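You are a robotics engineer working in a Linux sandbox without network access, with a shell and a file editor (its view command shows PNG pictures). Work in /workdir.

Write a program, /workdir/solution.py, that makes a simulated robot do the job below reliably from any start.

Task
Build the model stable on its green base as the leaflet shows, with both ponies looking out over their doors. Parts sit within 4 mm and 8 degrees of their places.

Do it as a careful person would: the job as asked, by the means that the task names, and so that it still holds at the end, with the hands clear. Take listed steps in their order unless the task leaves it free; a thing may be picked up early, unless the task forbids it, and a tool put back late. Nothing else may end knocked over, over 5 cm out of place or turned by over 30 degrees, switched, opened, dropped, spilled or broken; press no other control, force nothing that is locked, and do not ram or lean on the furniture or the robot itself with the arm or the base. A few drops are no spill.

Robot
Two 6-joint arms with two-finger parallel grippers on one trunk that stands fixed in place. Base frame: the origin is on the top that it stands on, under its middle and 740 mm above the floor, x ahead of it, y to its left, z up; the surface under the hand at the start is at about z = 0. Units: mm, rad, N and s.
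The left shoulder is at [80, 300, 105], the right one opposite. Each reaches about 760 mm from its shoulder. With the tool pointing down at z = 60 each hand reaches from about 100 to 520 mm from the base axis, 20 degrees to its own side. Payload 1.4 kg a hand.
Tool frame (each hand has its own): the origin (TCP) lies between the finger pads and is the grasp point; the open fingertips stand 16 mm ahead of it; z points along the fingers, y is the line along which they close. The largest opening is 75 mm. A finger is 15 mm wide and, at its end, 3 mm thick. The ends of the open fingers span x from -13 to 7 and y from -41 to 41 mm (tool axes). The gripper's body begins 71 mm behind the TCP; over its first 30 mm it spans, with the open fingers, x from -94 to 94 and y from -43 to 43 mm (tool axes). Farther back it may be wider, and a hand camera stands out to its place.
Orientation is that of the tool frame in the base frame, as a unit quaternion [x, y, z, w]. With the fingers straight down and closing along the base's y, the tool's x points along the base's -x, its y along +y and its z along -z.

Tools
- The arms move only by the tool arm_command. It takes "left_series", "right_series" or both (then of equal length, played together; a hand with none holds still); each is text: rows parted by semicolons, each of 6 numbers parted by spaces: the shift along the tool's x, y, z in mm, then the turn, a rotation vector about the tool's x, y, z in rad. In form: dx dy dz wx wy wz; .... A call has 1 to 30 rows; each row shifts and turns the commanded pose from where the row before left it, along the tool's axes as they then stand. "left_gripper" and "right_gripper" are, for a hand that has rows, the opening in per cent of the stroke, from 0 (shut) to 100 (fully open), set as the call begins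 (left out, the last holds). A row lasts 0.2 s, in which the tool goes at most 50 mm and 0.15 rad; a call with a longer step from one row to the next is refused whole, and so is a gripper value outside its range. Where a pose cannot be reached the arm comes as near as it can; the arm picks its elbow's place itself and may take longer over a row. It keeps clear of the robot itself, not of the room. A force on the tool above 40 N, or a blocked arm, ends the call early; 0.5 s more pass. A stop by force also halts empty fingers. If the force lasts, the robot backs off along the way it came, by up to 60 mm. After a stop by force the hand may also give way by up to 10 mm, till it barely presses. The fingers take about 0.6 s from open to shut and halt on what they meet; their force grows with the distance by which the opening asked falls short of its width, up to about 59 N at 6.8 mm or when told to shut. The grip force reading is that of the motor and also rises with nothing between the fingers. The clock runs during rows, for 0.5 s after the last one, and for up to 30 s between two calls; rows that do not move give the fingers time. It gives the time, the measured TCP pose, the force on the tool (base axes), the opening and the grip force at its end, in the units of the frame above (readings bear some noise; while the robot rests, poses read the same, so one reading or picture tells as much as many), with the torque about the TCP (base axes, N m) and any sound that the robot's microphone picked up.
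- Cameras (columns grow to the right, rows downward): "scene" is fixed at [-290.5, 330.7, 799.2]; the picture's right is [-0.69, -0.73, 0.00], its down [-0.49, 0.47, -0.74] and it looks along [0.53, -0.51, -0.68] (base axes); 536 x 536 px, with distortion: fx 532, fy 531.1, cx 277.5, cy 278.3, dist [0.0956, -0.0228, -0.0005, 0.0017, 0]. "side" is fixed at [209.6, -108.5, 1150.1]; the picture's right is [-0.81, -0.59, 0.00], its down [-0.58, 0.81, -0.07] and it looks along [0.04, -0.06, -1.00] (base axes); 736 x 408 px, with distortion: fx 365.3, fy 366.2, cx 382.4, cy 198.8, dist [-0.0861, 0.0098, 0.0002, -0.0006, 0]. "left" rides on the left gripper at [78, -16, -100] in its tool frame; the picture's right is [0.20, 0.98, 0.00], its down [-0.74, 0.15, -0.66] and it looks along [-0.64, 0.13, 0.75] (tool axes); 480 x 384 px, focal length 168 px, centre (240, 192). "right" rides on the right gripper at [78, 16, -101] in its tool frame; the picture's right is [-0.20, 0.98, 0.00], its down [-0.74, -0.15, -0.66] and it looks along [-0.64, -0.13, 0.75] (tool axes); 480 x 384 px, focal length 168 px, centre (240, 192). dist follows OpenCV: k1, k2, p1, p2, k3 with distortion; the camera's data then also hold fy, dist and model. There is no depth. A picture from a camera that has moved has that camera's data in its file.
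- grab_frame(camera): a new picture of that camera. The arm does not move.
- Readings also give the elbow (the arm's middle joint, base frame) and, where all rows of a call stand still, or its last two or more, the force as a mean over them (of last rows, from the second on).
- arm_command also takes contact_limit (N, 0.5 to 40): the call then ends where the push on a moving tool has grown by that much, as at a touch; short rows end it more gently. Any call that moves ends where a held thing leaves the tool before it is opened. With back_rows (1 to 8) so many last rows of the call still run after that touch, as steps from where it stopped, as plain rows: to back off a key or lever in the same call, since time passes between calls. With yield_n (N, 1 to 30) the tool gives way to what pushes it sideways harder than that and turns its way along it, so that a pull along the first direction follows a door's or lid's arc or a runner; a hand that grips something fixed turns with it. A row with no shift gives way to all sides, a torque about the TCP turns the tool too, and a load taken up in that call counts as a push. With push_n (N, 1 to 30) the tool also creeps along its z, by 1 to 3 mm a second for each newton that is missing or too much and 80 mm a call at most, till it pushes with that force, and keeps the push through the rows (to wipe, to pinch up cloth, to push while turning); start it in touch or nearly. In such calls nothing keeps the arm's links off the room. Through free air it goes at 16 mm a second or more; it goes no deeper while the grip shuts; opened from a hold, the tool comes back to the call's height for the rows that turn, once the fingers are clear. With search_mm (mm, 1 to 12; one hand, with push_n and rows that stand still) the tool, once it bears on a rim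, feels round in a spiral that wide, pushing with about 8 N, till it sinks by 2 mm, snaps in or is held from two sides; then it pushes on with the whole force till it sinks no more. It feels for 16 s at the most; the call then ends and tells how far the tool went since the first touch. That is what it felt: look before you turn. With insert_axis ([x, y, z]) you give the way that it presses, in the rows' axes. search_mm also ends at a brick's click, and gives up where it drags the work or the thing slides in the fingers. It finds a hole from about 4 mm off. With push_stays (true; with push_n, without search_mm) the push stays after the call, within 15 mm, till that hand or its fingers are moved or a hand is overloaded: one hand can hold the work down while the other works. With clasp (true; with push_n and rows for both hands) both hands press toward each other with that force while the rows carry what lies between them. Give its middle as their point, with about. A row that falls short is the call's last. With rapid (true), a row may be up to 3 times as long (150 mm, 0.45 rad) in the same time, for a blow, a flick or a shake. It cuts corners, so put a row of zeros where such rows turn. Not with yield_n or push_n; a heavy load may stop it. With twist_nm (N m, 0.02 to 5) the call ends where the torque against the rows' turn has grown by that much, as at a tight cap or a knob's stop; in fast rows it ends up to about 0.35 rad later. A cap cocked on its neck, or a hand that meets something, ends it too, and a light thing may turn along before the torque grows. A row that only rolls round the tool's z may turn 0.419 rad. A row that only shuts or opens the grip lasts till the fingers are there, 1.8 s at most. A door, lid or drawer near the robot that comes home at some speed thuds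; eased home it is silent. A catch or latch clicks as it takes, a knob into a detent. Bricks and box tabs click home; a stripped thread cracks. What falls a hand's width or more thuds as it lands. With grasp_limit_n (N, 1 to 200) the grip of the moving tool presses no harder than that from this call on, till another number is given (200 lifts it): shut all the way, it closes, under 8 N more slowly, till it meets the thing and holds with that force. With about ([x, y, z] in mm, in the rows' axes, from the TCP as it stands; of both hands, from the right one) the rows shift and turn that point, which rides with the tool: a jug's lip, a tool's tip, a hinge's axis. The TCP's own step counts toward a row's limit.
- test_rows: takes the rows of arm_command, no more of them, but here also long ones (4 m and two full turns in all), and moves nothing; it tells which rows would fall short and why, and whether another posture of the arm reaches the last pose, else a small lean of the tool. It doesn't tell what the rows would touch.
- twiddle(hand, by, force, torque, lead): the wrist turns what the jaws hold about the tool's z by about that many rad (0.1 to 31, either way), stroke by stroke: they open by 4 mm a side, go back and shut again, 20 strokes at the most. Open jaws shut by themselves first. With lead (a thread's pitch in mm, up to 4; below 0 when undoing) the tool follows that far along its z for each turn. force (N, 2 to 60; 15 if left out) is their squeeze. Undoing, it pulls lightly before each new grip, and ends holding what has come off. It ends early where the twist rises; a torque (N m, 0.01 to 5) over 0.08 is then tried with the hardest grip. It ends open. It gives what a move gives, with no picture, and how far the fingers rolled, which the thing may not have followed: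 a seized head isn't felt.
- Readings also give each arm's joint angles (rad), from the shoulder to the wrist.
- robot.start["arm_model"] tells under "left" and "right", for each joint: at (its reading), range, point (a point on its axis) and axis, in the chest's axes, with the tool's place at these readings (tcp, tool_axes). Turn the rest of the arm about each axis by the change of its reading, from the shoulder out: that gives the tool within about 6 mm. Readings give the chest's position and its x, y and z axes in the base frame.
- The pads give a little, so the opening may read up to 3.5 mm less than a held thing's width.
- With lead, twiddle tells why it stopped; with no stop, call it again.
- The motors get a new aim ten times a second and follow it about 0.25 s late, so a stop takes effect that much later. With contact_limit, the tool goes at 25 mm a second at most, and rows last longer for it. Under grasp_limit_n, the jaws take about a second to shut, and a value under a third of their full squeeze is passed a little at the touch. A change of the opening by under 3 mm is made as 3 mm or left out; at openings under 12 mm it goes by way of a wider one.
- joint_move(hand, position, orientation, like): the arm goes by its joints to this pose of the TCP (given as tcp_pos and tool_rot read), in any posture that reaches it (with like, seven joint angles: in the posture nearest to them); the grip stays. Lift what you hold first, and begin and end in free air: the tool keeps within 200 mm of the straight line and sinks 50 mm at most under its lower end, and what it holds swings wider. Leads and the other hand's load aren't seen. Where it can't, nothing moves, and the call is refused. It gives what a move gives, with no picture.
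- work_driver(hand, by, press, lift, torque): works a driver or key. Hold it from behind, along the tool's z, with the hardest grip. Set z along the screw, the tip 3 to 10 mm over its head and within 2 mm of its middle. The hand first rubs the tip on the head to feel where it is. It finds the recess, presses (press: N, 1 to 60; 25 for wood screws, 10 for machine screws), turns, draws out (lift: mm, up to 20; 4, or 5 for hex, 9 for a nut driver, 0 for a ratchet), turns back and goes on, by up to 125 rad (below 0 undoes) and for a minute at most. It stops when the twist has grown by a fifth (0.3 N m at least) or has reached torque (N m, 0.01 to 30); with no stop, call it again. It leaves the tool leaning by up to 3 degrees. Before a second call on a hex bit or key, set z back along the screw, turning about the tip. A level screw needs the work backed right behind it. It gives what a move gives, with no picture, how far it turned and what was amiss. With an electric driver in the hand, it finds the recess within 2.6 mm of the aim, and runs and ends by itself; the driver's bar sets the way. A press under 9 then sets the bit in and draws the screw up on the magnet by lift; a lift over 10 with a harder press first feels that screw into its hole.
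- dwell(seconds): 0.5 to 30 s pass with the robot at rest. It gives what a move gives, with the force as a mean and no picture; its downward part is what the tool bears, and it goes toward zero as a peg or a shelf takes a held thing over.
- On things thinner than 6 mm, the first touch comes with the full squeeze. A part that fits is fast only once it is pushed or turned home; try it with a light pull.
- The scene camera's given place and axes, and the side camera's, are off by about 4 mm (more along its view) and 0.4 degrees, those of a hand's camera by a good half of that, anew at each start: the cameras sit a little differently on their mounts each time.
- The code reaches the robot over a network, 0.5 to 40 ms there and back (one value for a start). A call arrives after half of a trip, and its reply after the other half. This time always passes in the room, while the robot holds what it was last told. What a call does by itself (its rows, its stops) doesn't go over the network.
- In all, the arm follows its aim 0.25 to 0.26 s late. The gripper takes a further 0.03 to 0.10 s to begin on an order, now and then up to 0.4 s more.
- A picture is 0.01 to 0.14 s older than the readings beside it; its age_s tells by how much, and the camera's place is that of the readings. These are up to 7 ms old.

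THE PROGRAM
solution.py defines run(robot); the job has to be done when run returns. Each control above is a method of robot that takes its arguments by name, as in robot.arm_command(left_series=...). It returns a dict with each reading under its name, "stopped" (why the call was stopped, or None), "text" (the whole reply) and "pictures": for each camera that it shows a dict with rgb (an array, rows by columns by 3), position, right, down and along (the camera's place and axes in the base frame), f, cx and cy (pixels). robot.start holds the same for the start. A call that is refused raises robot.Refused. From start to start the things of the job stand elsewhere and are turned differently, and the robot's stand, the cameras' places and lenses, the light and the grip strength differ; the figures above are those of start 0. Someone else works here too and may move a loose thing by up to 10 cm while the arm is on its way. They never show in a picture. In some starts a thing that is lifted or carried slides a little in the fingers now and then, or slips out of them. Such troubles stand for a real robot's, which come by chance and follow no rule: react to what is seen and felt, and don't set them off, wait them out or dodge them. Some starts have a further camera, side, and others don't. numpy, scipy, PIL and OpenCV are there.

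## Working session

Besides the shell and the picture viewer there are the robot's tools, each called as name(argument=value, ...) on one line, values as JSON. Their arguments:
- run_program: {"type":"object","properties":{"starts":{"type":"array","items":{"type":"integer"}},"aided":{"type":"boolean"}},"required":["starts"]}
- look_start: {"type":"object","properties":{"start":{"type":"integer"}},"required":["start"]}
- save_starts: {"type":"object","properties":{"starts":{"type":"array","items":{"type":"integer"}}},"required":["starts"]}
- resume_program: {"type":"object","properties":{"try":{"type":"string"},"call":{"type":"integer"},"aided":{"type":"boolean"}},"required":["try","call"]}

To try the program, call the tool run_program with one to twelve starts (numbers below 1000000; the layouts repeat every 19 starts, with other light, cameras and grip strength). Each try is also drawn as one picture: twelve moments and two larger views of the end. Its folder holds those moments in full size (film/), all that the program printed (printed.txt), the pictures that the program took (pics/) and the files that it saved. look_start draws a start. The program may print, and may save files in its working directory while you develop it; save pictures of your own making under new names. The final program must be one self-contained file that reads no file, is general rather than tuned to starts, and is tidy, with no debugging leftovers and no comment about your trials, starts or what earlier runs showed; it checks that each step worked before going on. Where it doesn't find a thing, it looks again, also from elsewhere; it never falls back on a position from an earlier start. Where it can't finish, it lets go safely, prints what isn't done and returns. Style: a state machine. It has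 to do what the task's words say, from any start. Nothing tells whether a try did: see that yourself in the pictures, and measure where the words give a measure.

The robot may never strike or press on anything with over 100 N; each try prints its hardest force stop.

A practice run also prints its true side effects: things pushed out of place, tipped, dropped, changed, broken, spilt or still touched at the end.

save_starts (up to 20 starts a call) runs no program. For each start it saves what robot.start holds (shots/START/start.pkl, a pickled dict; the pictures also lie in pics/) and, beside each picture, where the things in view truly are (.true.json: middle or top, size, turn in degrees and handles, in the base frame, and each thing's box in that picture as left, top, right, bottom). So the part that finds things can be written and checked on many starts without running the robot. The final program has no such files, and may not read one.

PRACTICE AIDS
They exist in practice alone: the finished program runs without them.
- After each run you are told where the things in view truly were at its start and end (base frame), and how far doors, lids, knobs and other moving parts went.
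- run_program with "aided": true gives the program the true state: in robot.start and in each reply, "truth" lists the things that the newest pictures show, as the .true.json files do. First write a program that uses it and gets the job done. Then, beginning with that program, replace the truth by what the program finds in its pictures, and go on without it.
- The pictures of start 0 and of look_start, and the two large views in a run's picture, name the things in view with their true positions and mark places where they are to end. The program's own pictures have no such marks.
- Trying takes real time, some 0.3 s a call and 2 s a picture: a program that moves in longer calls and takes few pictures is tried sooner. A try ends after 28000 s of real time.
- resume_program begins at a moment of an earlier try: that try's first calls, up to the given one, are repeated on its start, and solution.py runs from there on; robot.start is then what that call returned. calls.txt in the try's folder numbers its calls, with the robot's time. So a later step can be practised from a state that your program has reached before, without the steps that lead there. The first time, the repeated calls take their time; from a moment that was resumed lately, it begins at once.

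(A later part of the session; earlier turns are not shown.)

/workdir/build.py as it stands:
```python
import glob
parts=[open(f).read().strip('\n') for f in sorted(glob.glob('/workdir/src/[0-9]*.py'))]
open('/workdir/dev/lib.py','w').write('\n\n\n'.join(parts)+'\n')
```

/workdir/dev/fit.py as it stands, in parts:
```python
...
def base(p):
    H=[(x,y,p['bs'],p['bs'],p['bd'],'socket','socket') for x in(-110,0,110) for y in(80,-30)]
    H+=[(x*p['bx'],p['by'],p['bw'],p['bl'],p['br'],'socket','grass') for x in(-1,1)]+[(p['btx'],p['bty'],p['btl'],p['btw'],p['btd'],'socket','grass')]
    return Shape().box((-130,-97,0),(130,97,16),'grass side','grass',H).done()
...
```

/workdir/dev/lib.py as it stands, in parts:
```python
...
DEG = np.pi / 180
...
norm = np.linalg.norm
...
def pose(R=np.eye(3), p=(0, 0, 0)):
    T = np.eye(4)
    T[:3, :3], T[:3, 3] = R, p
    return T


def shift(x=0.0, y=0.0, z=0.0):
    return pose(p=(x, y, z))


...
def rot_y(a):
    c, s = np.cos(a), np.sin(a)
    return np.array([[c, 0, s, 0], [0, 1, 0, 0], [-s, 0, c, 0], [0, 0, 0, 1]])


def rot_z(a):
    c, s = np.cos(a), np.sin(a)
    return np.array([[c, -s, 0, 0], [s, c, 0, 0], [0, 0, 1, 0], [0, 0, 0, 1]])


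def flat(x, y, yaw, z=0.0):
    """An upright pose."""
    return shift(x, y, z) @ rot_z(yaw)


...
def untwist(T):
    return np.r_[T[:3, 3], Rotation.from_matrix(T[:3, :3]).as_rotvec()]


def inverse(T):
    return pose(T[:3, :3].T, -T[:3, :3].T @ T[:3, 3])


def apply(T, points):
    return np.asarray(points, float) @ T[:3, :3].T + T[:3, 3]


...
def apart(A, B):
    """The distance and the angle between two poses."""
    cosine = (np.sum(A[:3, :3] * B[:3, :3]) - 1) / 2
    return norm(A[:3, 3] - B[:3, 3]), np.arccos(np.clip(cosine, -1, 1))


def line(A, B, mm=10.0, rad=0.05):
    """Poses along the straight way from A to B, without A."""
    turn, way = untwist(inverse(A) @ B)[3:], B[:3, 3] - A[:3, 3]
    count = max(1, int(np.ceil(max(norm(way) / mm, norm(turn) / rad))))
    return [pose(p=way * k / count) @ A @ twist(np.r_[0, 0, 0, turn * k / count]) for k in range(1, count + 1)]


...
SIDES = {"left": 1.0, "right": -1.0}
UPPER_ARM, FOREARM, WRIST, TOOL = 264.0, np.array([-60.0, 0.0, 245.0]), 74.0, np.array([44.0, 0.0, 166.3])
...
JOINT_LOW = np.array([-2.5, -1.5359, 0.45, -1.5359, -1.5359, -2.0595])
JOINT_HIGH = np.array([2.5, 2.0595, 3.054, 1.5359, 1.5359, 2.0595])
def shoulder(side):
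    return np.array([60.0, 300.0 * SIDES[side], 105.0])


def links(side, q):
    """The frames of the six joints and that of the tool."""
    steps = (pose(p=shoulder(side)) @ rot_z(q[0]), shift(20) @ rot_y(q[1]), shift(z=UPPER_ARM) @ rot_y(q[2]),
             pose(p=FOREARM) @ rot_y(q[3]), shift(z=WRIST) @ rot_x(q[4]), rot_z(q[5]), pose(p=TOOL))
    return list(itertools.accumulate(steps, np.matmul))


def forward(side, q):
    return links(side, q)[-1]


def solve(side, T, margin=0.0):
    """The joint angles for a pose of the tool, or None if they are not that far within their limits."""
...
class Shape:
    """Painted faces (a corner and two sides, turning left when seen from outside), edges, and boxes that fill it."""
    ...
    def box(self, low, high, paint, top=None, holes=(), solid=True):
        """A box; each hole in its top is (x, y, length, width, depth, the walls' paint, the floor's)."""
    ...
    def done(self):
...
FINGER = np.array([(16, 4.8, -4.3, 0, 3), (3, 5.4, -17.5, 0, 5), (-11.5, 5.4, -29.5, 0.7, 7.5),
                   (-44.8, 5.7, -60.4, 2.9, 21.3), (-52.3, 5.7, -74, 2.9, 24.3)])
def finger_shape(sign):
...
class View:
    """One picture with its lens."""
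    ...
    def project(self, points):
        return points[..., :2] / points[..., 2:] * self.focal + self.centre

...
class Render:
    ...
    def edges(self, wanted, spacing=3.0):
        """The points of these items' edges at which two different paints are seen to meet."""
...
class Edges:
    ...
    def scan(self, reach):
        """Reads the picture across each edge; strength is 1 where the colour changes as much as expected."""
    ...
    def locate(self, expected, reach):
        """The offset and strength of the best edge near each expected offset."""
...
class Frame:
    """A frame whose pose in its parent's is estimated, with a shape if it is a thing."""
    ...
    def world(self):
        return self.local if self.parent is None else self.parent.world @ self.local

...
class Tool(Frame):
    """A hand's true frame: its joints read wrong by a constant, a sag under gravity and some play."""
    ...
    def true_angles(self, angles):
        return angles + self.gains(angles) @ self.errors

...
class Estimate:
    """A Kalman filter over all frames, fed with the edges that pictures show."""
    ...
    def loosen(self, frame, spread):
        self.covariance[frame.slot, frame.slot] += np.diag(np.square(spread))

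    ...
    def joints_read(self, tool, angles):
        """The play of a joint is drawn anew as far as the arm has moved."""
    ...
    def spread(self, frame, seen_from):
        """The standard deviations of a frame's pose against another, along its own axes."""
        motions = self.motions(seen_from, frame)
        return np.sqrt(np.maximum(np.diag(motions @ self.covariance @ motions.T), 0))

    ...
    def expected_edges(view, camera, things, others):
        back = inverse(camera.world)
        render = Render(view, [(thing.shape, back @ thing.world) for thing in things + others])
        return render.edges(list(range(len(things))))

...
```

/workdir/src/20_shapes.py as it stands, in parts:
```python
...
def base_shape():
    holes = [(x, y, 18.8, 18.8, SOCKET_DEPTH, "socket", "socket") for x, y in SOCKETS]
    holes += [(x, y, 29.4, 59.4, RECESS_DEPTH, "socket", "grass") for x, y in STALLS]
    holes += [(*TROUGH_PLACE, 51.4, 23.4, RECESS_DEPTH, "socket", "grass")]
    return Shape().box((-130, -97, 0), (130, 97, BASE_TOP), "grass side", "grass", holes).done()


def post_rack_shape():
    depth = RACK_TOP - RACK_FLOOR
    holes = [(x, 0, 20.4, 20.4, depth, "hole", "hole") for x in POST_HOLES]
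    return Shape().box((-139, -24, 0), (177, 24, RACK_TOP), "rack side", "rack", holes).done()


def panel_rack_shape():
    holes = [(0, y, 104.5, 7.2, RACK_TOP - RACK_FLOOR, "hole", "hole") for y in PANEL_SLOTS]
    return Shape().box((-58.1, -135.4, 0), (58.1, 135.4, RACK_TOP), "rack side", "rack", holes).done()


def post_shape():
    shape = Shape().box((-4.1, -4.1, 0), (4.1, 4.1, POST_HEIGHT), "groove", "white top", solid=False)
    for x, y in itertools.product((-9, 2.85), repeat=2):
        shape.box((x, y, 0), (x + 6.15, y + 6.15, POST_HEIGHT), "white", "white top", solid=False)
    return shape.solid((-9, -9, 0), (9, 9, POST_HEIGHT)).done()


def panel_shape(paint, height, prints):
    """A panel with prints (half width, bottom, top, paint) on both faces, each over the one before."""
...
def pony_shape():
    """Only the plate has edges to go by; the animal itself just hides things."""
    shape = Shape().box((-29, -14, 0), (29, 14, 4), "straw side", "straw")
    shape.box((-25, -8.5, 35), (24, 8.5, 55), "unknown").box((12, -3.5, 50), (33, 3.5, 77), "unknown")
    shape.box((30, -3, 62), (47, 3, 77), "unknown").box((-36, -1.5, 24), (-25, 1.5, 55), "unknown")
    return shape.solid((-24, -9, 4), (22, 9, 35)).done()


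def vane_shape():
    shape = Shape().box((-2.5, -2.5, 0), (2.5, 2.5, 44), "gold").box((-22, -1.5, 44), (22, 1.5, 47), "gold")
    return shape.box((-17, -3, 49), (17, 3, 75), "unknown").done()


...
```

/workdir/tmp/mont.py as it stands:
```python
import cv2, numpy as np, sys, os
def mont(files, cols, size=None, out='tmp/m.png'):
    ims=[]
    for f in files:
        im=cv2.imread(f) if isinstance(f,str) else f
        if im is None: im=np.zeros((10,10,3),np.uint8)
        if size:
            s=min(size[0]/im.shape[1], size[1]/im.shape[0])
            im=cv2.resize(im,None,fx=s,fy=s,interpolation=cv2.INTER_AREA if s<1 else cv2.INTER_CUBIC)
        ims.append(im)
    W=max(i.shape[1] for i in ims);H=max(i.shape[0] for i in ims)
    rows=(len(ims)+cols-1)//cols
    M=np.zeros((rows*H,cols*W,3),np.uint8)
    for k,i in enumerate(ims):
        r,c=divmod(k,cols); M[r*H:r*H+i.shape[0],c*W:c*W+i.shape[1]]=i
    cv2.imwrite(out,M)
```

View /workdir/tmp/m.png

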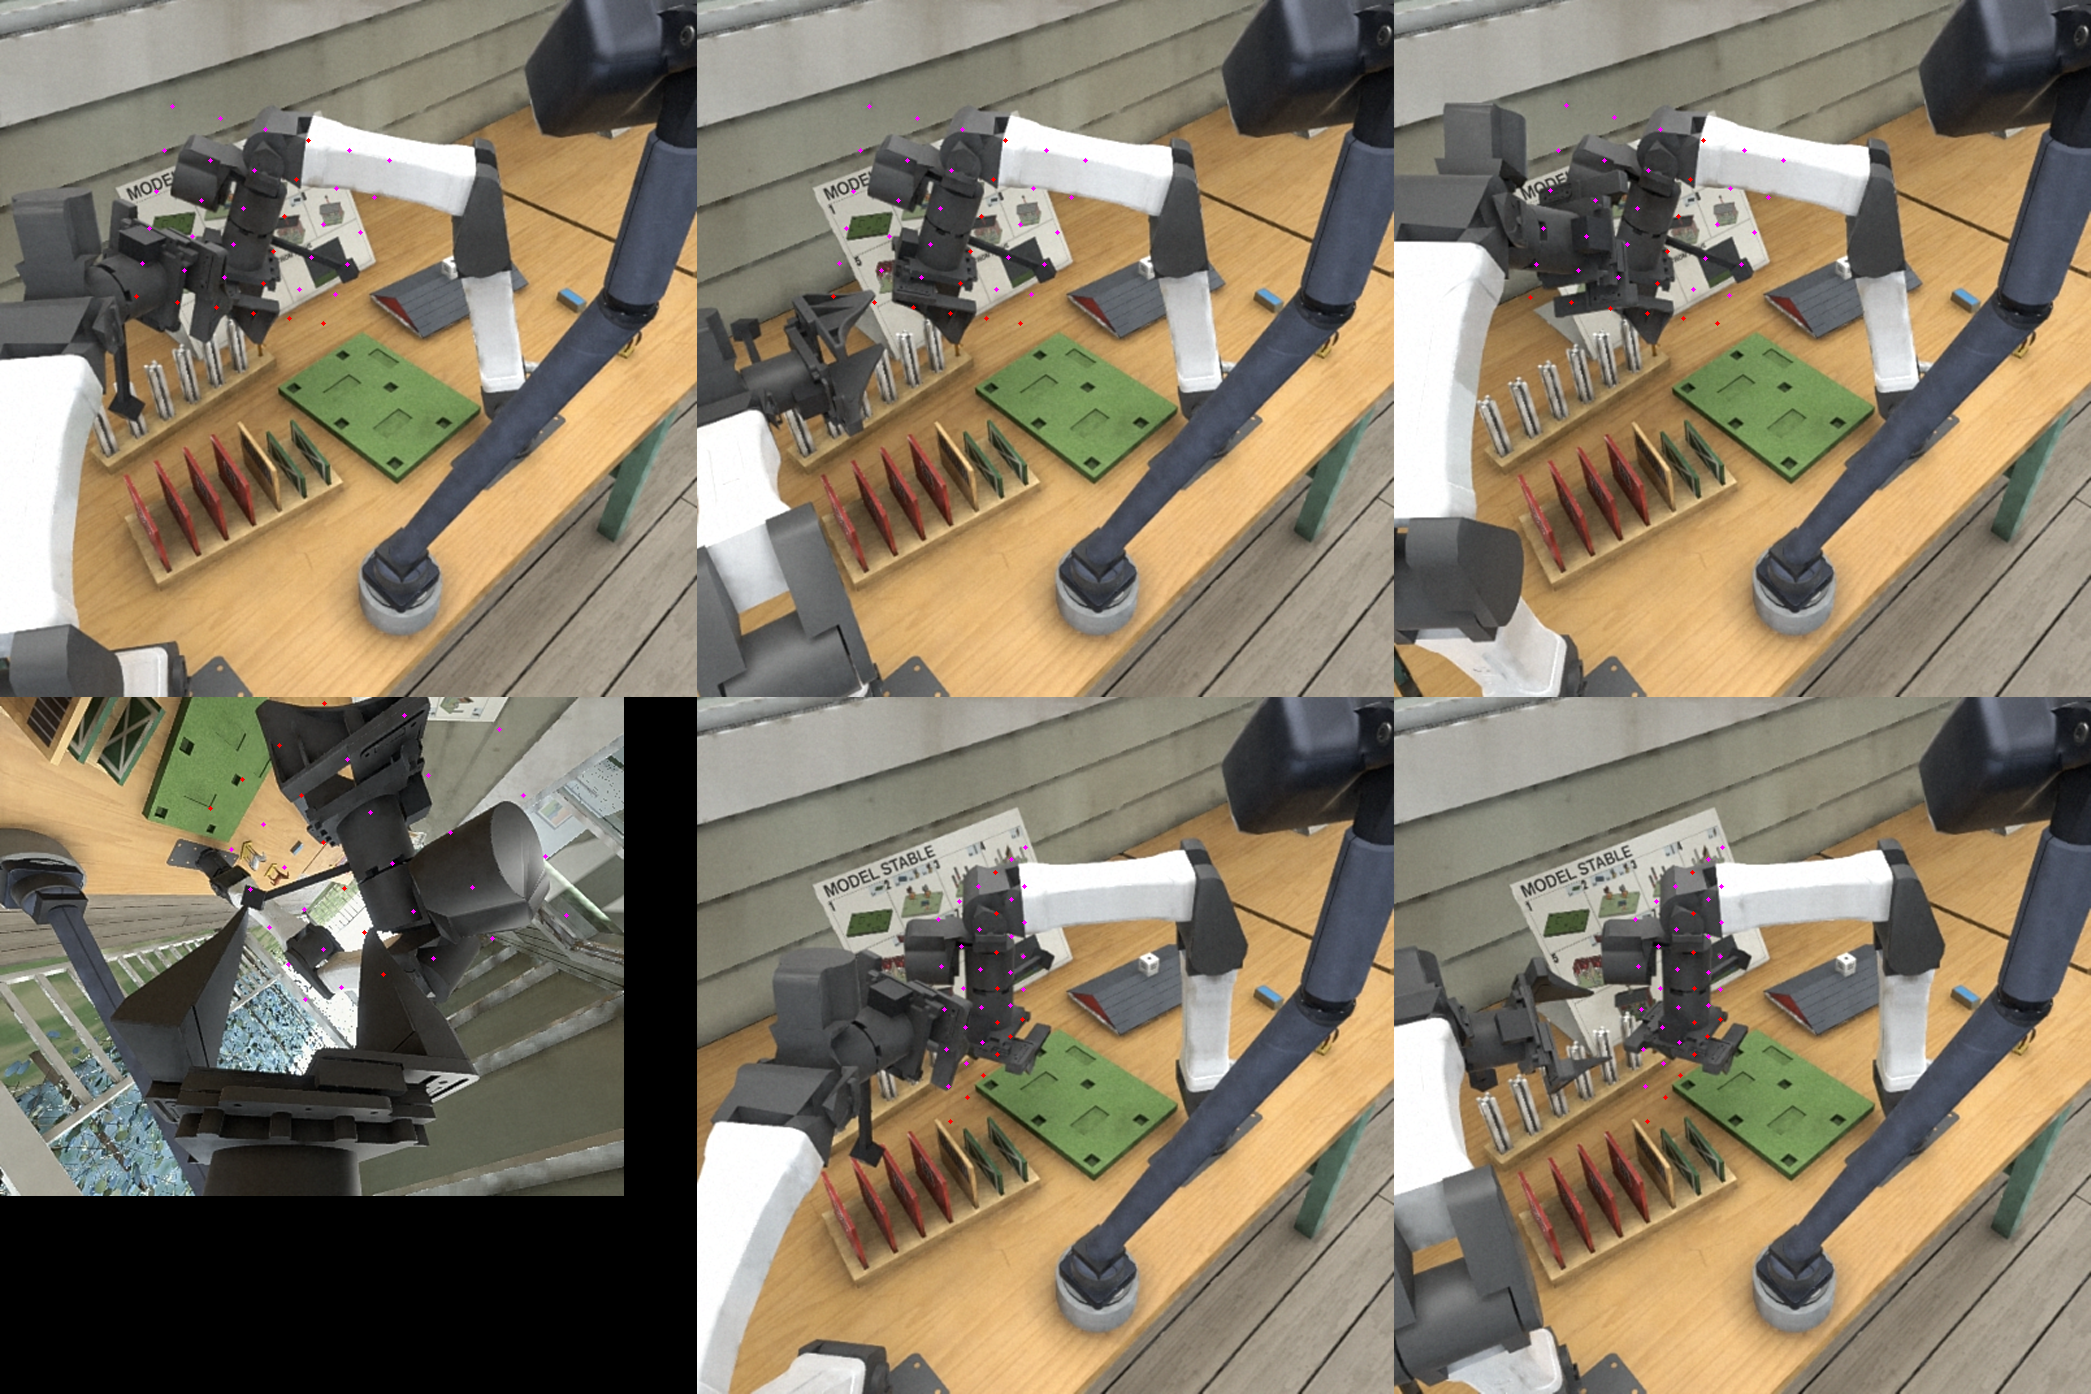

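```bash
cd /workdir && cat > src/40_space.py <<'E'
# ---------------------------------------------------------------- free space

def beads(a, b, radius, count):
    """Balls (x, y, z, radius) along a line."""
    return np.column_stack([np.linspace(a, b, count), np.full(count, radius)])


def camera_mount(side):
    sign = SIDES[side]
    axes = np.array([(0.203 * sign, 0.979, 0), (-0.738, 0.153 * sign, -0.657), (-0.643, 0.133 * sign, 0.754)]).T
    return pose(Rotation.from_matrix(axes).as_matrix(), (78, -16 * sign, -100.5))


def finger_balls():
    """Balls that fill the finger on the side of +y, with its pad at y = 0."""
    balls = []
    for z in (14.5, 9, 3, -4, -12, -21, -31, -42, -54):
        front, back, inner, outer = (np.interp(-z, -FINGER[:, 0], FINGER[:, k]) for k in range(1, 5))
        radius = (outer - inner) / 2
        ends = (front + 1 - radius, inner + radius, z), (back + min(radius, 4), inner + radius, z)
        balls.append(beads(*ends, radius, 2 + int((front - back) / (4 * radius + 2))))
    return np.vstack(balls + [beads((-2, 15, -66), (-80, 15, -66), 12, 5)])


def gripper_balls(side):
    """Balls that fill the gripper's body and the camera, in the tool's frame."""
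    lens = camera_mount(side)[:3, 3] + (7, 0, -8)
    rails = [beads((x, -36, -86), (x, 36, -86), 15, 5) for x in (-5, -30, -55, -80)]
    return np.vstack(rails + [beads((-44, 0, -115), (-44, 0, -175), 38, 3), beads((-10, 0, -135), lens, 10, 7),
                              [(*lens, 21)]])


FINGER_BALLS = finger_balls()
GRIPPER_BALLS = {side: gripper_balls(side) for side in SIDES}
LINK_BALLS = {1: beads((0, 0, 130), (0, 0, UPPER_ARM), 45, 4), 2: beads((-60, 0, 50), FOREARM, 42, 5),
              3: beads((0, 0, WRIST), (-65, 0, WRIST), 40, 3)}


def outline_balls(shape):
    """Points on the edges of a shape's solids."""
    points = []
    for T, half in shape.solids:
        for k, signs in itertools.product(range(3), itertools.product((-1, 1), repeat=2)):
            ends = np.array([np.insert(signs, k, end) for end in (-1, 1)]) * half
            points.append(beads(*apply(T, ends), 0, 2 + int(half[k] / 7)))
    return np.vstack(points)


def moved_balls(T, balls):
    return np.column_stack([apply(T, balls[:, :3]), balls[:, 3]])


def hand_balls(side, opening):
    finger = FINGER_BALLS + (0, opening / 2, 0, 0)
    return np.vstack([finger, finger * (1, -1, 1, 1), GRIPPER_BALLS[side]])


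def arm_balls(side, q, hand):
    """The balls of an arm in this posture; hand holds those that ride with the tool."""
    frames = links(side, q)
    return np.vstack([moved_balls(frames[6], hand)] + [moved_balls(frames[k], LINK_BALLS[k]) for k in LINK_BALLS])


def fixed_solids():
    """The table, the robot's trunk and its shoulders."""
    solids = [(shift(z=-500), (3000, 3000, 500)), (shift(-20, 0, 300), (80, 60, 300))]
    return solids + [(shift(*shoulder(side)[:2], 55), (42, 42, 55)) for side in SIDES]


class Space:
    """Boxes to keep clear of."""

    def __init__(self, solids):
        backs = np.array([inverse(T) for T, _ in solids], np.float32)
        self.turns = backs[:, :3, :3].transpose(1, 0, 2).reshape(-1, 3)
        self.shifts = backs[:, :3, 3].T[:, :, None]
        self.halves = np.array([half for _, half in solids], np.float32).T[:, :, None]

    def gaps(self, balls):
        """How far each ball is from the nearest box."""
        local = (self.turns @ balls[:, :3].T.astype(np.float32)).reshape(3, -1, len(balls)) + self.shifts
        beyond = abs(local) - self.halves
        outside = np.sqrt(np.sum(np.maximum(beyond, 0) ** 2, 0)) + np.minimum(beyond.max(0), 0)
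        return outside.min(0) - balls[:, 3]

    def gap(self, balls):
        return float(self.gaps(balls).min())


JOINT_REACH = np.array([500.0, 500.0, 450.0, 340.0, 280.0, 130.0])


def joint_distance(a, b):
    return norm((a - b) * JOINT_REACH, axis=-1)


def find_way(start, goal, gap, random, margin=25.0):
    """Postures that lead from start to goal with gap(q) above a margin, which may narrow near the ends; or None."""
    ends = [(q, min(margin, gap(q) - 2)) for q in (start, goal)]

    def spare(q):
        return gap(q) - min([margin] + [least + 0.08 * joint_distance(q, end) for end, least in ends])

    def advance(a, b):
        """The farthest posture toward b that can be reached from a, and whether that is b."""
        length, gone, reached = joint_distance(a, b), 0.0, a
        while True:
            q = a + (b - a) * min(gone / max(length, 1e-9), 1)
            room = spare(q)
            if room < 0:
                return reached, False
            if gone >= length:
                return b, True
            reached, gone = q, gone + max(6.0, 0.8 * room)

    def grow(tree, target):
        nearest = min(tree, key=lambda way: joint_distance(way[-1], target))
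        reached, arrived = advance(nearest[-1], target)
        if arrived or joint_distance(reached, nearest[-1]) > 10:
            tree.append(nearest + [reached])
        return arrived

    def shorten(way):
        for _ in range(25 * (len(way) > 2)):
            i, j = sorted(random.choice(len(way) - 1, 2, replace=False))
            a, b = (way[k] + (way[k + 1] - way[k]) * random.random() for k in (i, j))
            if advance(a, b)[1]:
                way = way[:i + 1] + [a, b] + way[j + 1:]
        return way

    if advance(start, goal)[1]:
        return [start, goal]
    trees = [[start]], [[goal]]
    for turn in range(400):
        mine, other = trees[turn % 2], trees[1 - turn % 2]
        middle = start + (goal - start) * random.random() + np.array([0, -0.15, -0.15, 0, 0, 0])
        target = np.clip(middle + random.normal(size=6) * min(0.15 + turn / 300, 0.7), JOINT_LOW + 0.05, JOINT_HIGH - 0.05)
        grow(mine, target)
        if grow(other, mine[-1][-1]):
            return shorten(trees[0][-1] + trees[1][-1][-2::-1])
    return None
E
cat > src/50_arm.py <<'E'
# ---------------------------------------------------------------- driving an arm

class Trouble(Exception):
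    """A step did not work out."""


FULL_OPENING = 75.0


def read_pose(reply, side):
    return pose(Rotation.from_quat(reply[side + "_tool_rot"]).as_matrix(), reply[side + "_tcp_pos"])


def read_angles(reply, side):
    angles, sign = reply[side + "_joint angles"], -SIDES[side]
    return np.array([sign * angles[0], angles[1], angles[3], angles[4], sign * (angles[5] - np.pi / 2), sign * angles[6]])


class Arm:
    """One arm with its gripper and camera. Goals are true poses; it allows for the readings' errors and for friction."""
    STICK = 0.002

    def __init__(self, room, side, reply):
        self.room, self.side, estimate = room, side, room.estimate
        self.tool = estimate.add(Tool(side), Tool.SPREAD)
        self.camera = estimate.add(Frame("camera", self.tool, camera_mount(side)), (2, 2, 3, 0.005, 0.005, 0.005))
        self.fingers = [estimate.add(Frame("finger", self.tool, np.eye(4), finger_shape(sign)), np.zeros(6))
                        for sign in (1, -1)]
        self.body = Frame("gripper", self.tool, np.eye(4), Shape().box((-100, -50, -130), (18, 50, -64), "unknown").done())
        self.friction, self.bias = np.array([5.0, 7.0, 6.0, 9.0, 9.0, 8.0]) * 1e-3, np.zeros(6)
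        self.commanded, self.command = read_pose(reply, side), read_angles(reply, side)
        self.opening, self.held = FULL_OPENING, None
        self.read(reply)

    def read(self, reply):
        self.room.estimate.joints_read(self.tool, read_angles(reply, self.side))
        self.opening = reply[self.side + "_opening"]
        width = self.opening if self.held is None else max(self.opening, self.held.width)
        for finger, sign in zip(self.fingers, (1, -1)):
            finger.local = shift(y=sign * width / 2)

    @property
    def posture(self):
        return self.tool.true_angles(self.tool.angles)

    def balls(self, loaded=True):
        """The balls that ride with the tool."""
        balls = hand_balls(self.side, self.opening)
        if self.held is not None and loaded:
            balls = np.vstack([balls, moved_balls(self.held.local, outline_balls(self.held.shape))])
        return balls

    def send(self, commands, **options):
        """Commands these joint angles, one row each (more where a step is too long)."""
        poses = [forward(self.side, q) for q in commands]
        poses = [T for A, B in zip([self.commanded] + poses, poses) for T in line(A, B, 48, 0.145)]
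        for first in range(0, len(poses), 30):
            batch = poses[first:first + 30]
            rows = [untwist(inverse(A) @ B) for A, B in zip([self.commanded] + batch, batch)]
            series = ";".join(" ".join(f"{value:.6f}" for value in row) for row in rows)
            reply = self.room.call("arm_command", **{self.side + "_series": series}, **options)
            self.commanded = batch[-1]
            if reply["stopped"] or "out of reach" in reply["text"]:
                self.commanded, self.command = read_pose(reply, self.side), self.tool.angles
                return reply
        self.command = commands[-1]
        return reply

    def follow(self, postures, free=True, **options):
        """Moves through these true postures, leading each joint by its friction. Free moves teach that friction."""
        reached, command = self.tool.angles.copy(), self.command.copy()
        direction, commands = np.zeros(6), []
        for posture in postures:
            goal = self.tool.read_angles(posture)
            moves = abs(goal - reached) > self.STICK
            direction[moves], reached[moves] = np.sign(goal - reached)[moves], goal[moves]
            command = np.where(direction == 0, command, reached + self.bias + direction * self.friction)
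            commands.append(np.clip(command, JOINT_LOW + 0.005, JOINT_HIGH - 0.005))
        reply = self.send(commands, **options)
        if free and not reply["stopped"]:
            short = np.clip(reached - self.tool.angles, -0.012, 0.012) * abs(direction)
            self.bias = np.clip(self.bias + 0.35 * short, -0.03, 0.03)
            self.friction = np.clip(self.friction + 0.12 * short * direction, 0.002, 0.025)
        return reply

    def postures(self, poses):
        postures = [solve(self.side, T) for T in poses]
        if any(q is None for q in postures):
            raise Trouble(f"the {self.side} hand cannot reach that")
        return postures

    def slide(self, *goals, step=12.0, **options):
        """Moves in straight lines through these poses, by this many mm a row."""
        poses = [T for A, B in itertools.pairwise([self.tool.world, *goals]) for T in line(A, B, step, step / 200)]
        return self.follow(self.postures(poses), **options)

    def travel(self, goal):
        """Moves to a pose by a way that keeps clear of everything."""
        space, hand = self.room.space(self, self.held), self.balls()
        way = None
        for margin in (30.0, 20.0, 12.0):
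            way = way or find_way(self.posture, self.postures([goal])[0],
                                  lambda q: space.gap(arm_balls(self.side, q, hand)), self.room.estimate.random, margin)
        if way is None:
            raise Trouble(f"the {self.side} hand finds no way")
        lengths = np.r_[0, np.cumsum(joint_distance(np.array(way[1:]), np.array(way[:-1])) + 1e-6)]
        gone, postures = 0.0, []
        while gone < lengths[-1]:
            q = np.array([np.interp(gone, lengths, column) for column in np.transpose(way)])
            postures.append(q)
            gone += np.clip(min(0.7 * space.gap(arm_balls(self.side, q, hand)), 10 + 0.6 * gone,
                                10 + 0.4 * (lengths[-1] - gone)), 8, 45)
        self.follow(postures[1:] + [way[-1]])

    def grip(self, width, **options):
        """Sets the fingers to this opening, or shuts them."""
        return self.send([self.command] * 3, **{self.side + "_gripper": 100 * width / FULL_OPENING}, **options)

    def look(self):
        """Takes a picture and fits all that is known to it."""
        picture = self.room.call("grab_frame", camera=self.side)["pictures"][self.side]
        return self.room.observe(self, View(picture))
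E
cat > dev/exp.py <<'E'
# experiment harness: a Room initialised from the truth
import sys,json,pickle,time,os
sys.path.insert(0,'/workdir/dev');sys.path.insert(0,'/workdir/tmp')
from lib import *
np.set_printoptions(precision=2,suppress=True,linewidth=170)
def draw(view,edges,sc=2,crop=None,label=''):
    im=cv2.resize(view.rgb[...,::-1].astype('u1'),None,fx=sc,fy=sc,interpolation=cv2.INTER_CUBIC)
    if len(edges.item):
        edges.scan(2);off,q=edges.locate(np.zeros(len(edges.item)),1.5)
        for uv,o,g in zip(view.project(edges.points),off,q):
            cv2.circle(im,tuple(np.round(((uv+.5)*sc-.5)*8).astype(int)),6,(255,0,255) if abs(o)<1 and g>.25 else (255,255,0),-1,cv2.LINE_AA,3)
    x,y,w,h=crop or (0,0,480,270);im=im[int(y*sc):int((y+h)*sc),int(x*sc):int((x+w)*sc)].copy();cv2.putText(im,str(label),(5,20),0,.7,(0,0,255),2);return im
def d6(T): return untwist(T)*[1,1,1,1/DEG,1/DEG,1/DEG]
class Room:
    def __init__(s,robot,n):
        s.robot=robot;s.estimate=Estimate();s.arms={};s.things=[];s.calls=0;s.pics=0
        s.arms={h:Arm(s,h,robot.start) for h in SIDES}
        s.table=Frame('table',None,np.eye(4),Shape().box((-200,-1200,-20),(700,1200,0),'table').done())
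    def add(s,name,parent,T,shape,spread,width=0):
        f=s.estimate.add(Frame(name,parent,T,shape),spread);f.width=width;s.things.append(f);return f
    def call(s,name,**kw):
        r=getattr(s.robot,name)(**kw);s.calls+=1;s.last=r
        if 'left_opening' in r:
            for a in s.arms.values(): a.read(r)
            if r['stopped']: print('stopped:',r['stopped'])
        return r
    def space(s,arm,*without):
        sol=fixed_solids()+[(t.world@T,h) for t in s.things if t not in without for T,h in t.shape.solids]+getattr(s,'extra',[])
        return Space(sol)
    def observe(s,arm,view):
        th=[t for t in s.things if norm(t.world[:3,3]-arm.camera.world[:3,3])<650]+arm.fingers;oth=[s.table,arm.body]
        r=s.estimate.observe(view,arm.camera,th,oth)
        cv2.imwrite('v%03d.png'%s.pics,draw(view,s.estimate.expected_edges(view,arm.camera,th,oth),2,label=s.pics));s.pics+=1
        return r
    def __getstate__(s): return {k:v for k,v in s.__dict__.items() if k not in('robot','last')}
    def save(s,name): pickle.dump(s,open('/workdir/tmp/%s.pkl'%name,'wb'));print('saved',name,'at call',s.calls)
def load(robot,name):
    s=pickle.load(open('/workdir/tmp/%s.pkl'%name,'rb'));s.robot=robot;return s
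def down(p,yaw,tilt): return shift(*p)@rot_z(yaw)@rot_y(np.pi-tilt)
E
python build.py; python - <<'E'
import json,glob,numpy as np
for n in range(19):
    T={}
    for f in glob.glob(f'/workdir/shots/{n}/pics/*.true.json'):
        d=json.load(open(f))
        if n==0 and not T: print(str(d)[:400])
        for t in (d if isinstance(d,list) else d['things']): T[(t['name'],tuple(t['middle'] if 'middle' in t else t['centre']))]=t
    if not T: continue
    def g(nm): return [(k[1][:2],[v for kk,v in t.items() if 'turn' in kk or 'yaw' in kk][0]) for k,t in T.items() if nm in k[0]]
    P=g('post');W=g('red')+g('divider')+g('door')
    f=lambda L:' '.join('(%d,%d,%d)'%(*p,a) for p,a in L)
    print(n,'B',f(g('base')),'P',len(P),f([min(P,key=lambda a:a[0][1]),max(P,key=lambda a:a[0][1])] if P else []),'D',f(g('divider')),'br',f(g('brown')),'gr',f(g('grey')))
E
```

```text
{'time_s': 0.0, 'things': [{'name': 'stable base', 'centre': [253.0, -212.0, 8.0], 'size': [260.0, 194.0, 16.0], 'yaw': 2.0, 'tilt': 0, 'foot_top_z': [0.0, 16.0], 'box': [338, 142, 441, 240]}, {'name': 'grooved post', 'centre': [440.0, 147.0, 64.0], 'size': [18.0, 18.0, 117.0], 'yaw': -87.0, 'tilt': 0, 'foot_top_z': [5.0, 122.0], 'box': [258, 245, 278, 256]}, {'name': 'grooved post', 'centre': [44
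0 B (253,-212,2) P 6 (454,-92,-87) (440,147,-87) D (238,28,-9) br (75,-598,6) gr (120,-403,29)
1 B (279,-263,-160) P 6 (396,10,-97) (427,248,-97) D (264,31,-9) br (240,-471,30) gr (290,-578,31)
2 B (320,210,-176) P 6 (418,471,-94) (436,710,-94) D (245,523,12) br (119,-109,-122) gr (112,44,35)
3 B (360,-158,177) P 6 (431,60,-100) (474,296,-100) D (232,126,-16) br (321,-427,-6) gr (193,-544,-74)
4 B (282,-316,13) P 6 (373,-111,-91) (377,129,-91) D (234,-63,22) br (128,-533,-57) gr (189,-669,-105)
5 B (269,246,-89) P 6 (427,435,-104) (487,667,-104) D (243,551,32) br (163,67,176) gr (342,3,-166)
6 B (291,-253,-89) P 6 (447,0,-80) (407,237,-80) D (251,24,-3) br (190,-448,-78) gr (301,-583,142)
7 B (412,-298,-92) P 6 (352,-28,-94) (370,211,-94) D (200,-75,23) br (249,-415,-117) gr (217,-259,-43)
8 B (279,204,-86) P 6 (343,430,-86) (328,670,-86) D (205,471,13) br (333,-12,-135) gr (83,105,176)
9 B (321,-255,178) P 6 (461,-62,-66) (363,157,-66) D (170,-25,12) br (150,-437,101) gr (225,-553,-62)
10 B (332,-263,88) P 6 (410,-40,-107) (479,190,-107) D (271,37,7) br (208,-491,-25) gr (349,-654,37)
11 B (306,-240,-179) P 6 (467,-45,-91) (473,195,-91) D (284,66,8) br (494,-263,90) gr (201,-511,173)
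12 B (271,-263,11) P 6 (433,-67,-94) (449,172,-94) D (256,-4,19) br (475,-288,3) gr (271,-548,-122)
13 B (314,-250,-98) P 6 (431,-28,-93) (445,211,-93) D (294,6,1) br (291,-513,-81) gr (109,-469,-79)
14 B (349,221,-170) P 6 (411,420,-88) (402,660,-88) D (264,541,22) br (173,-130,126) gr (158,-22,-179)
16 B (353,-239,-180) P 6 (436,-47,-81) (397,190,-81) D (256,2,-9) br (221,-482,-89) gr (162,-343,91)
17 B (309,169,-170) P 6 (430,442,-84) (405,681,-84) D (208,475,17) br (170,-11,-12) gr (102,85,-83)
18 B (292,186,179) P 6 (356,464,-80) (313,700,-80) D (152,486,21) br (138,-6,146) gr (140,-212,-120)
```

```bash
cd /workdir && cat >> dev/exp.py <<'E'
def setup4(robot):
    R=Room(robot,4);S=(2,2,0,0,0,.015)
    R.base=R.add('base',None,flat(282,-316,13*DEG),base_shape(),S)
    R.prack=R.add('prack',None,flat(375,9,-91*DEG),post_rack_shape(),S)
    R.wrack=R.add('wrack',None,flat(234,-63,22*DEG)@shift(0,39),panel_rack_shape(),S)
    R.posts=[R.add('post%d'%k,R.prack,shift(x,0,5),post_shape(),(.3,.3,0,.001,.001,.005),18) for k,x in enumerate(POST_HOLES)]
    R.vane=R.add('vane',R.prack,shift(VANE_HOLE,0,5)@rot_z(np.pi/2),vane_shape(),(.3,.3,0,.001,.001,.05),5)
    wall=panel_shape('red',100,[(50.4,95.2,99.9,'white'),(17.2,53,82.5,'white'),(14.5,55.5,80,'unknown')]);div=panel_shape('tan',100,[(42.5,59.2,92.5,'bars')]);door=panel_shape('green',56,[(44,0,55,'white'),(38,5,50,'unknown')])
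    R.panels=[R.add('panel%d'%k,R.wrack,shift(0,y,5),sh,(.3,.3,0,.003,0,.003),5) for k,(y,sh) in enumerate(zip(PANEL_SLOTS,[wall]*4+[div]+[door]*2))]
    R.brown=R.add('brown',None,flat(128,-533,-57*DEG)@shift(-6),pony_shape(),S,17);R.grey=R.add('grey',None,flat(189,-669,-105*DEG)@shift(-6),pony_shape(),S,17)
    R.extra=[(shift(700,0,150),(150,1000,150))]
    return R
def settle(A,goal,point=(0,0,0),tol=1.2,tries=5,tag=''):
    for k in range(tries):
        G=goal();W=A.tool.world;e=apply(W,point)-apply(G,point);ang=apart(W,G)[1]
        if tag: print(' ',tag,k,e,round(ang/DEG,2))
        if norm(e[:2])<tol and abs(e[2])<2 and ang<1.2*DEG: return True
        A.slide(G);A.look()
def pick(R,A,part,G,opening,back=(0,0,-40),lift=25):
    A.grip(opening);A.travel(part.world@G@shift(*back));A.look()
    settle(A,lambda:part.world@G@shift(*back),tol=2,tag='hover')
    A.slide(part.world@G);A.look();settle(A,lambda:part.world@G,tol=1.5,tag='at')
    r=A.grip(0);print('grip',r[A.side+'_opening'],r[A.side+'_gripper_force'])
    A.look();L=inverse(A.tool.world)@part.world;print('in hand',d6(L@G))
    R.estimate.put(part,A.tool,L,(1.5,1.5,1,.02,.02,.03));A.held=part;A.look();print('in hand',d6(part.local@G))
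    A.slide(shift(z=lift)@A.tool.world,step=5);A.look();print('in hand',d6(part.local@G),R.estimate.spread(part,A.tool))
E
cat > solution.py <<'E'
import sys; sys.path.insert(0,'/workdir/dev')
from exp import *
def run(robot):
    R=setup4(robot);A=R.arms['right']
    A.slide(shift(-60,0,50)@A.tool.world@rot_y(-.3))
    for p,y,t in (((330,-330,230),0,25),((280,-250,170),50,10),((300,-400,200),-50,20),((350,-150,220),20,25)):
        A.travel(down(p,y*DEG,t*DEG));r=A.look();print({t.name:(int(a),int(b)) for t,(a,b) in r.items() if a>20})
    post=R.posts[5];G=down((0,0,100),np.pi/2,20*DEG)
    pick(R,A,post,G,32)
    target=lambda:R.base.world@shift(110,80,5)@rot_z(-np.pi/2)
    goal=lambda d:(lambda:shift(*d)@target()@inverse(post.local))
    A.travel(goal((0,0,35))());A.look();R.save('e1')
    rng=np.random.default_rng(1)
    for k in range(6):
        d=np.r_[rng.uniform(-2,2,2),16]
        settle(A,goal(d),post.local[:3,3],tag='al',tol=1.5)
        A.slide(goal(d*[1,1,0]+[0,0,9])(),step=3,free=False);A.look();print('touch',d,d6(inverse(target())@post.world))
        t=R.last.get('time');r=A.send([A.command]*2,push_n=8,search_mm=5,insert_axis=list(A.tool.world[:3,:3].T@-UP))
        print(r['text'].split('left_tcp_pos')[0],r['text'].split('chest axes')[1][50:])
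        A.commanded,A.command=read_pose(r,'right'),A.tool.angles
        R.estimate.loosen(R.base,(2,2,0,0,0,.01));R.estimate.loosen(post,(1,.3,1,.003,.02,.003));A.look();A.look();print('after',d6(inverse(target())@post.world),d6(R.base.world),d6(post.local@G))
        A.slide(shift(z=22)@A.tool.world,step=5,free=False);R.estimate.loosen(R.base,(2,2,0,0,0,.01));A.look()
    print(A.friction*1e3,A.bias*1e3)
E
```

```text
(no output)
```

run_program(starts=[4])

```text
start 4: the program ran to its end; ended at 171 s after 117 calls; force stops 0; side effects: st post5 is still touched; picture: runs/010_start4/film.png
truly, at the start (base frame, mm): stable base middle [282.0, -316.0, 8.0], turned 13.0 degrees; grooved post middle [377.0, 129.0, 64.0], turned -91.0 degrees; grooved post middle [376.0, 81.0, 64.0], turned -91.0 degrees; grooved post middle [375.0, 33.0, 64.0], turned -91.0 degrees; grooved post middle [375.0, -15.0, 64.0], turned -91.0 degrees; grooved post middle [374.0, -63.0, 64.0], turned -91.0 degrees; grooved post middle [373.0, -111.0, 64.0], turned -91.0 degrees; red wall middle [176.0, 81.0, 55.0], turned 22.0 degrees; red wall middle [190.0, 45.0, 55.0], turned 22.0 degrees; red wall middle [205.0, 9.0, 55.0], turned 22.0 degrees; red wall middle [220.0, -27.0, 55.0], turned 22.0 degrees; stall divider middle [234.0, -63.0, 55.0], turned 22.0 degrees; green half door middle [249.0, -99.0, 33.0], turned 22.0 degrees; green half door middle [264.0, -135.0, 33.0], turned 22.0 degrees; brown pony middle [128.0, -533.0, 39.0], turned -57.0 degrees; grey pony middle [189.0, -669.0, 39.0], turned -105.0 degrees
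truly, at the end (base frame, mm): stable base middle [282.0, -316.0, 8.0], turned 13.0 degrees; grooved post middle [377.0, 129.0, 64.0], turned -91.0 degrees; grooved post middle [376.0, 81.0, 64.0], turned -91.0 degrees; grooved post middle [375.0, 33.0, 64.0], turned -91.0 degrees; grooved post middle [374.0, -15.0, 64.0], turned -91.0 degrees; grooved post middle [374.0, -63.0, 64.0], turned -91.0 degrees; grooved post middle [334.0, -224.0, 65.0], turned -78.0 degrees; red wall middle [176.0, 81.0, 55.0], turned 22.0 degrees; red wall middle [190.0, 45.0, 55.0], turned 22.0 degrees; red wall middle [205.0, 9.0, 55.0], turned 22.0 degrees; red wall middle [220.0, -27.0, 55.0], turned 22.0 degrees; stall divider middle [234.0, -63.0, 55.0], turned 22.0 degrees; green half door middle [249.0, -99.0, 33.0], turned 22.0 degrees; green half door middle [264.0, -135.0, 33.0], turned 22.0 degrees; brown pony middle [128.0, -533.0, 39.0], turned -57.0 degrees; grey pony middle [189.0, -669.0, 39.0], turned -105.0 degrees
 [ 1.16  0.08 -0.24  0.91  0.13  0.43]
in hand [ 1.05  0.08 -0.43  0.89 -0.16  0.34] [0.26 0.73 0.79 0.01 0.   0.01]
saved e1 at call 21
  al 0 [ 1.49 -4.74 18.14] 0.64
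  al 1 [ 0.78 -2.14 -0.74] 0.13
  al 2 [-0.46  0.27 -0.18] 0.12
touch [ 0.05  1.8  16.  ] [-2.36  0.81 11.18  0.22  0.14  0.08]
time: 48.5
 01, 0.0001, 1.0]]
after [-2.    8.24 10.69  3.6   2.03  0.25] [ 286.08 -314.23   -0.      0.     -0.     13.32] [ 1.06  0.03 -0.52  0.88 -0.13  0.29]
  al 0 [-7.11 -2.56 -1.19] 1.94
  al 1 [-8.38 -6.56 -4.9 ] 1.05
  al 2 [-8.45 -6.58 -4.92] 1.68
  al 3 [-8.43 -6.55 -4.95] 1.81
  al 4 [-8.49 -6.5  -4.88] 1.96
touch [-1.42  1.79 16.  ] [-3.81 -2.5  10.96 -0.25  0.38  0.4 ]
time: 73.3
 01, 0.0001, 1.0]]
after [-3.8   3.81 10.51  2.92  2.25  0.75] [ 286.14 -314.17   -0.     -0.     -0.     13.24] [ 1.4   0.23 -0.51  0.83  0.11  0.25]
  al 0 [-5.13 -2.52  5.78] 1.81
  al 1 [-2.28 -5.57 -5.38] 1.6
  al 2 [-2.09 -5.2  -5.17] 1.49
  al 3 [-2.08 -3.55 -5.02] 1.05
  al 4 [ 0.9  -1.03 -2.14] 0.36
touch [-0.75 -0.31 16.  ] [ 1.28 -4.73 10.66 -0.43 -0.06  0.35]
time: 98.1
 01, 0.0001, 1.0]]
after [ 1.98  8.2   9.71  4.47 -1.34  0.92] [ 286.38 -314.16    0.     -0.     -0.     13.25] [ 1.46  0.25 -0.77  1.44  0.4  -0.03]
  al 0 [3.85 0.18 8.01] 2.88
  al 1 [-6.54  9.96 -7.23] 2.91
  al 2 [-3.55  8.03 -6.52] 2.42
  al 3 [-4.11  5.61 -7.25] 1.96
  al 4 [-5.24  6.04 -4.42] 1.85
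touch [ 1.31 -0.36 16.  ] [-3.81  0.7   8.97 -0.17  0.79 -0.21]
time: 123.5
 01, 0.0001, 1.0]]
after [-1.93 16.24  8.69  8.45 -2.42 -1.06] [ 286.38 -314.13   -0.     -0.      0.     13.23] [ 1.56  0.33 -0.84  2.44  0.59 -0.62]
  al 0 [-3.06  8.82  6.72] 4.93
  al 1 [-20.25   6.94 -12.03] 4.95
  al 2 [-16.23   1.5   -9.63] 4.09
  al 3 [-18.54  -1.13 -11.54] 4.18
  al 4 [-12.31  -2.64  -8.31] 3.23
touch [ 0.2  -1.89 16.  ] [  2.84 -15.89   2.76  -3.09  -0.11  -0.31]
time: 149.9
 01, 0.0001, 1.0]]
after [ 0.34 10.04 -4.12  6.7   2.61  0.96] [ 286.48 -314.12   -0.     -0.      0.     13.23] [ 1.92  0.15 -0.66  1.97  0.63 -0.63]
  al 0 [-10.28 -14.26  -3.46] 3.2
  al 1 [-20.56 -21.47 -13.16] 5.49
  al 2 [-15.03 -15.53  -6.09] 4.03
  al 3 [-12.77 -11.04  -4.09] 2.99
  al 4 [-10.46  -8.32  -1.48] 2.34
touch [ 1.01  0.15 16.  ] [  4.17 -25.    -6.86  -4.6   -0.88  -0.06]
time: 168.9
 0]]
after [  4.33 -31.1  -68.56 -10.15  -0.52   0.06] [ 286.85 -314.29   -0.     -0.     -0.     13.27] [ 2.43 -0.42  0.34  1.83  0.62 -0.53]
[ 6.57 21.45 21.19 19.68 21.17 20.59] [ -1.98 -29.86 -30.   -30.   -11.06   6.49]
```

```bash
cd /workdir && head -24 runs/010_start4/printed.txt | cut -c1-260; ls runs/010_start4/v*.png | wc -l; python - <<'E'
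import sys; sys.path.insert(0,'tmp')
from mont import mont
import cv2
mont([cv2.imread('runs/010_start4/v%03d.png'%i)[0:540,200:800] for i in (7,10,12,15,16,18)],3)
E
```

```text
{'base': (205, 151), 'prack': (66, 47), 'post4': (54, 45), 'post5': (75, 66)}
{'base': (356, 240), 'prack': (52, 32), 'wrack': (170, 116), 'post4': (37, 16), 'post5': (51, 36), 'panel0': (125, 43), 'panel1': (113, 62), 'panel2': (118, 84), 'panel3': (112, 87), 'panel4': (111, 92), 'panel5': (71, 25), 'panel6': (33, 8), 'finger': (33, 27
{'base': (179, 163), 'brown': (65, 35), 'finger': (38, 37)}
{'base': (192, 167), 'prack': (192, 127), 'post0': (49, 42), 'post1': (35, 28), 'post2': (49, 40), 'post3': (65, 57), 'post4': (65, 52), 'post5': (65, 56), 'panel4': (34, 30), 'panel5': (21, 16), 'panel6': (29, 18)}
  hover 0 [0.43 0.48 0.12] 0.47
  at 0 [0.82 1.05 1.12] 0.5
grip 17.1 50.3
in hand [ 1.05 -1.11 -0.4   0.12  0.24  0.42]
in hand [ 1.16  0.08 -0.24  0.91  0.13  0.43]
in hand [ 1.05  0.08 -0.43  0.89 -0.16  0.34] [0.26 0.73 0.79 0.01 0.   0.01]
saved e1 at call 21
  al 0 [ 1.49 -4.74 18.14] 0.64
  al 1 [ 0.78 -2.14 -0.74] 0.13
  al 2 [-0.46  0.27 -0.18] 0.12
touch [ 0.05  1.8  16.  ] [-2.36  0.81 11.18  0.22  0.14  0.08]
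time: 48.5
 01, 0.0001, 1.0]]
after [-2.    8.24 10.69  3.6   2.03  0.25] [ 286.08 -314.23   -0.      0.     -0.     13.32] [ 1.06  0.03 -0.52  0.88 -0.13  0.29]
  al 0 [-7.11 -2.56 -1.19] 1.94
  al 1 [-8.38 -6.56 -4.9 ] 1.05
  al 2 [-8.45 -6.58 -4.92] 1.68
  al 3 [-8.43 -6.55 -4.95] 1.81
  al 4 [-8.49 -6.5  -4.88] 1.96
touch [-1.42  1.79 16.  ] [-3.81 -2.5  10.96 -0.25  0.38  0.4 ]
61
```

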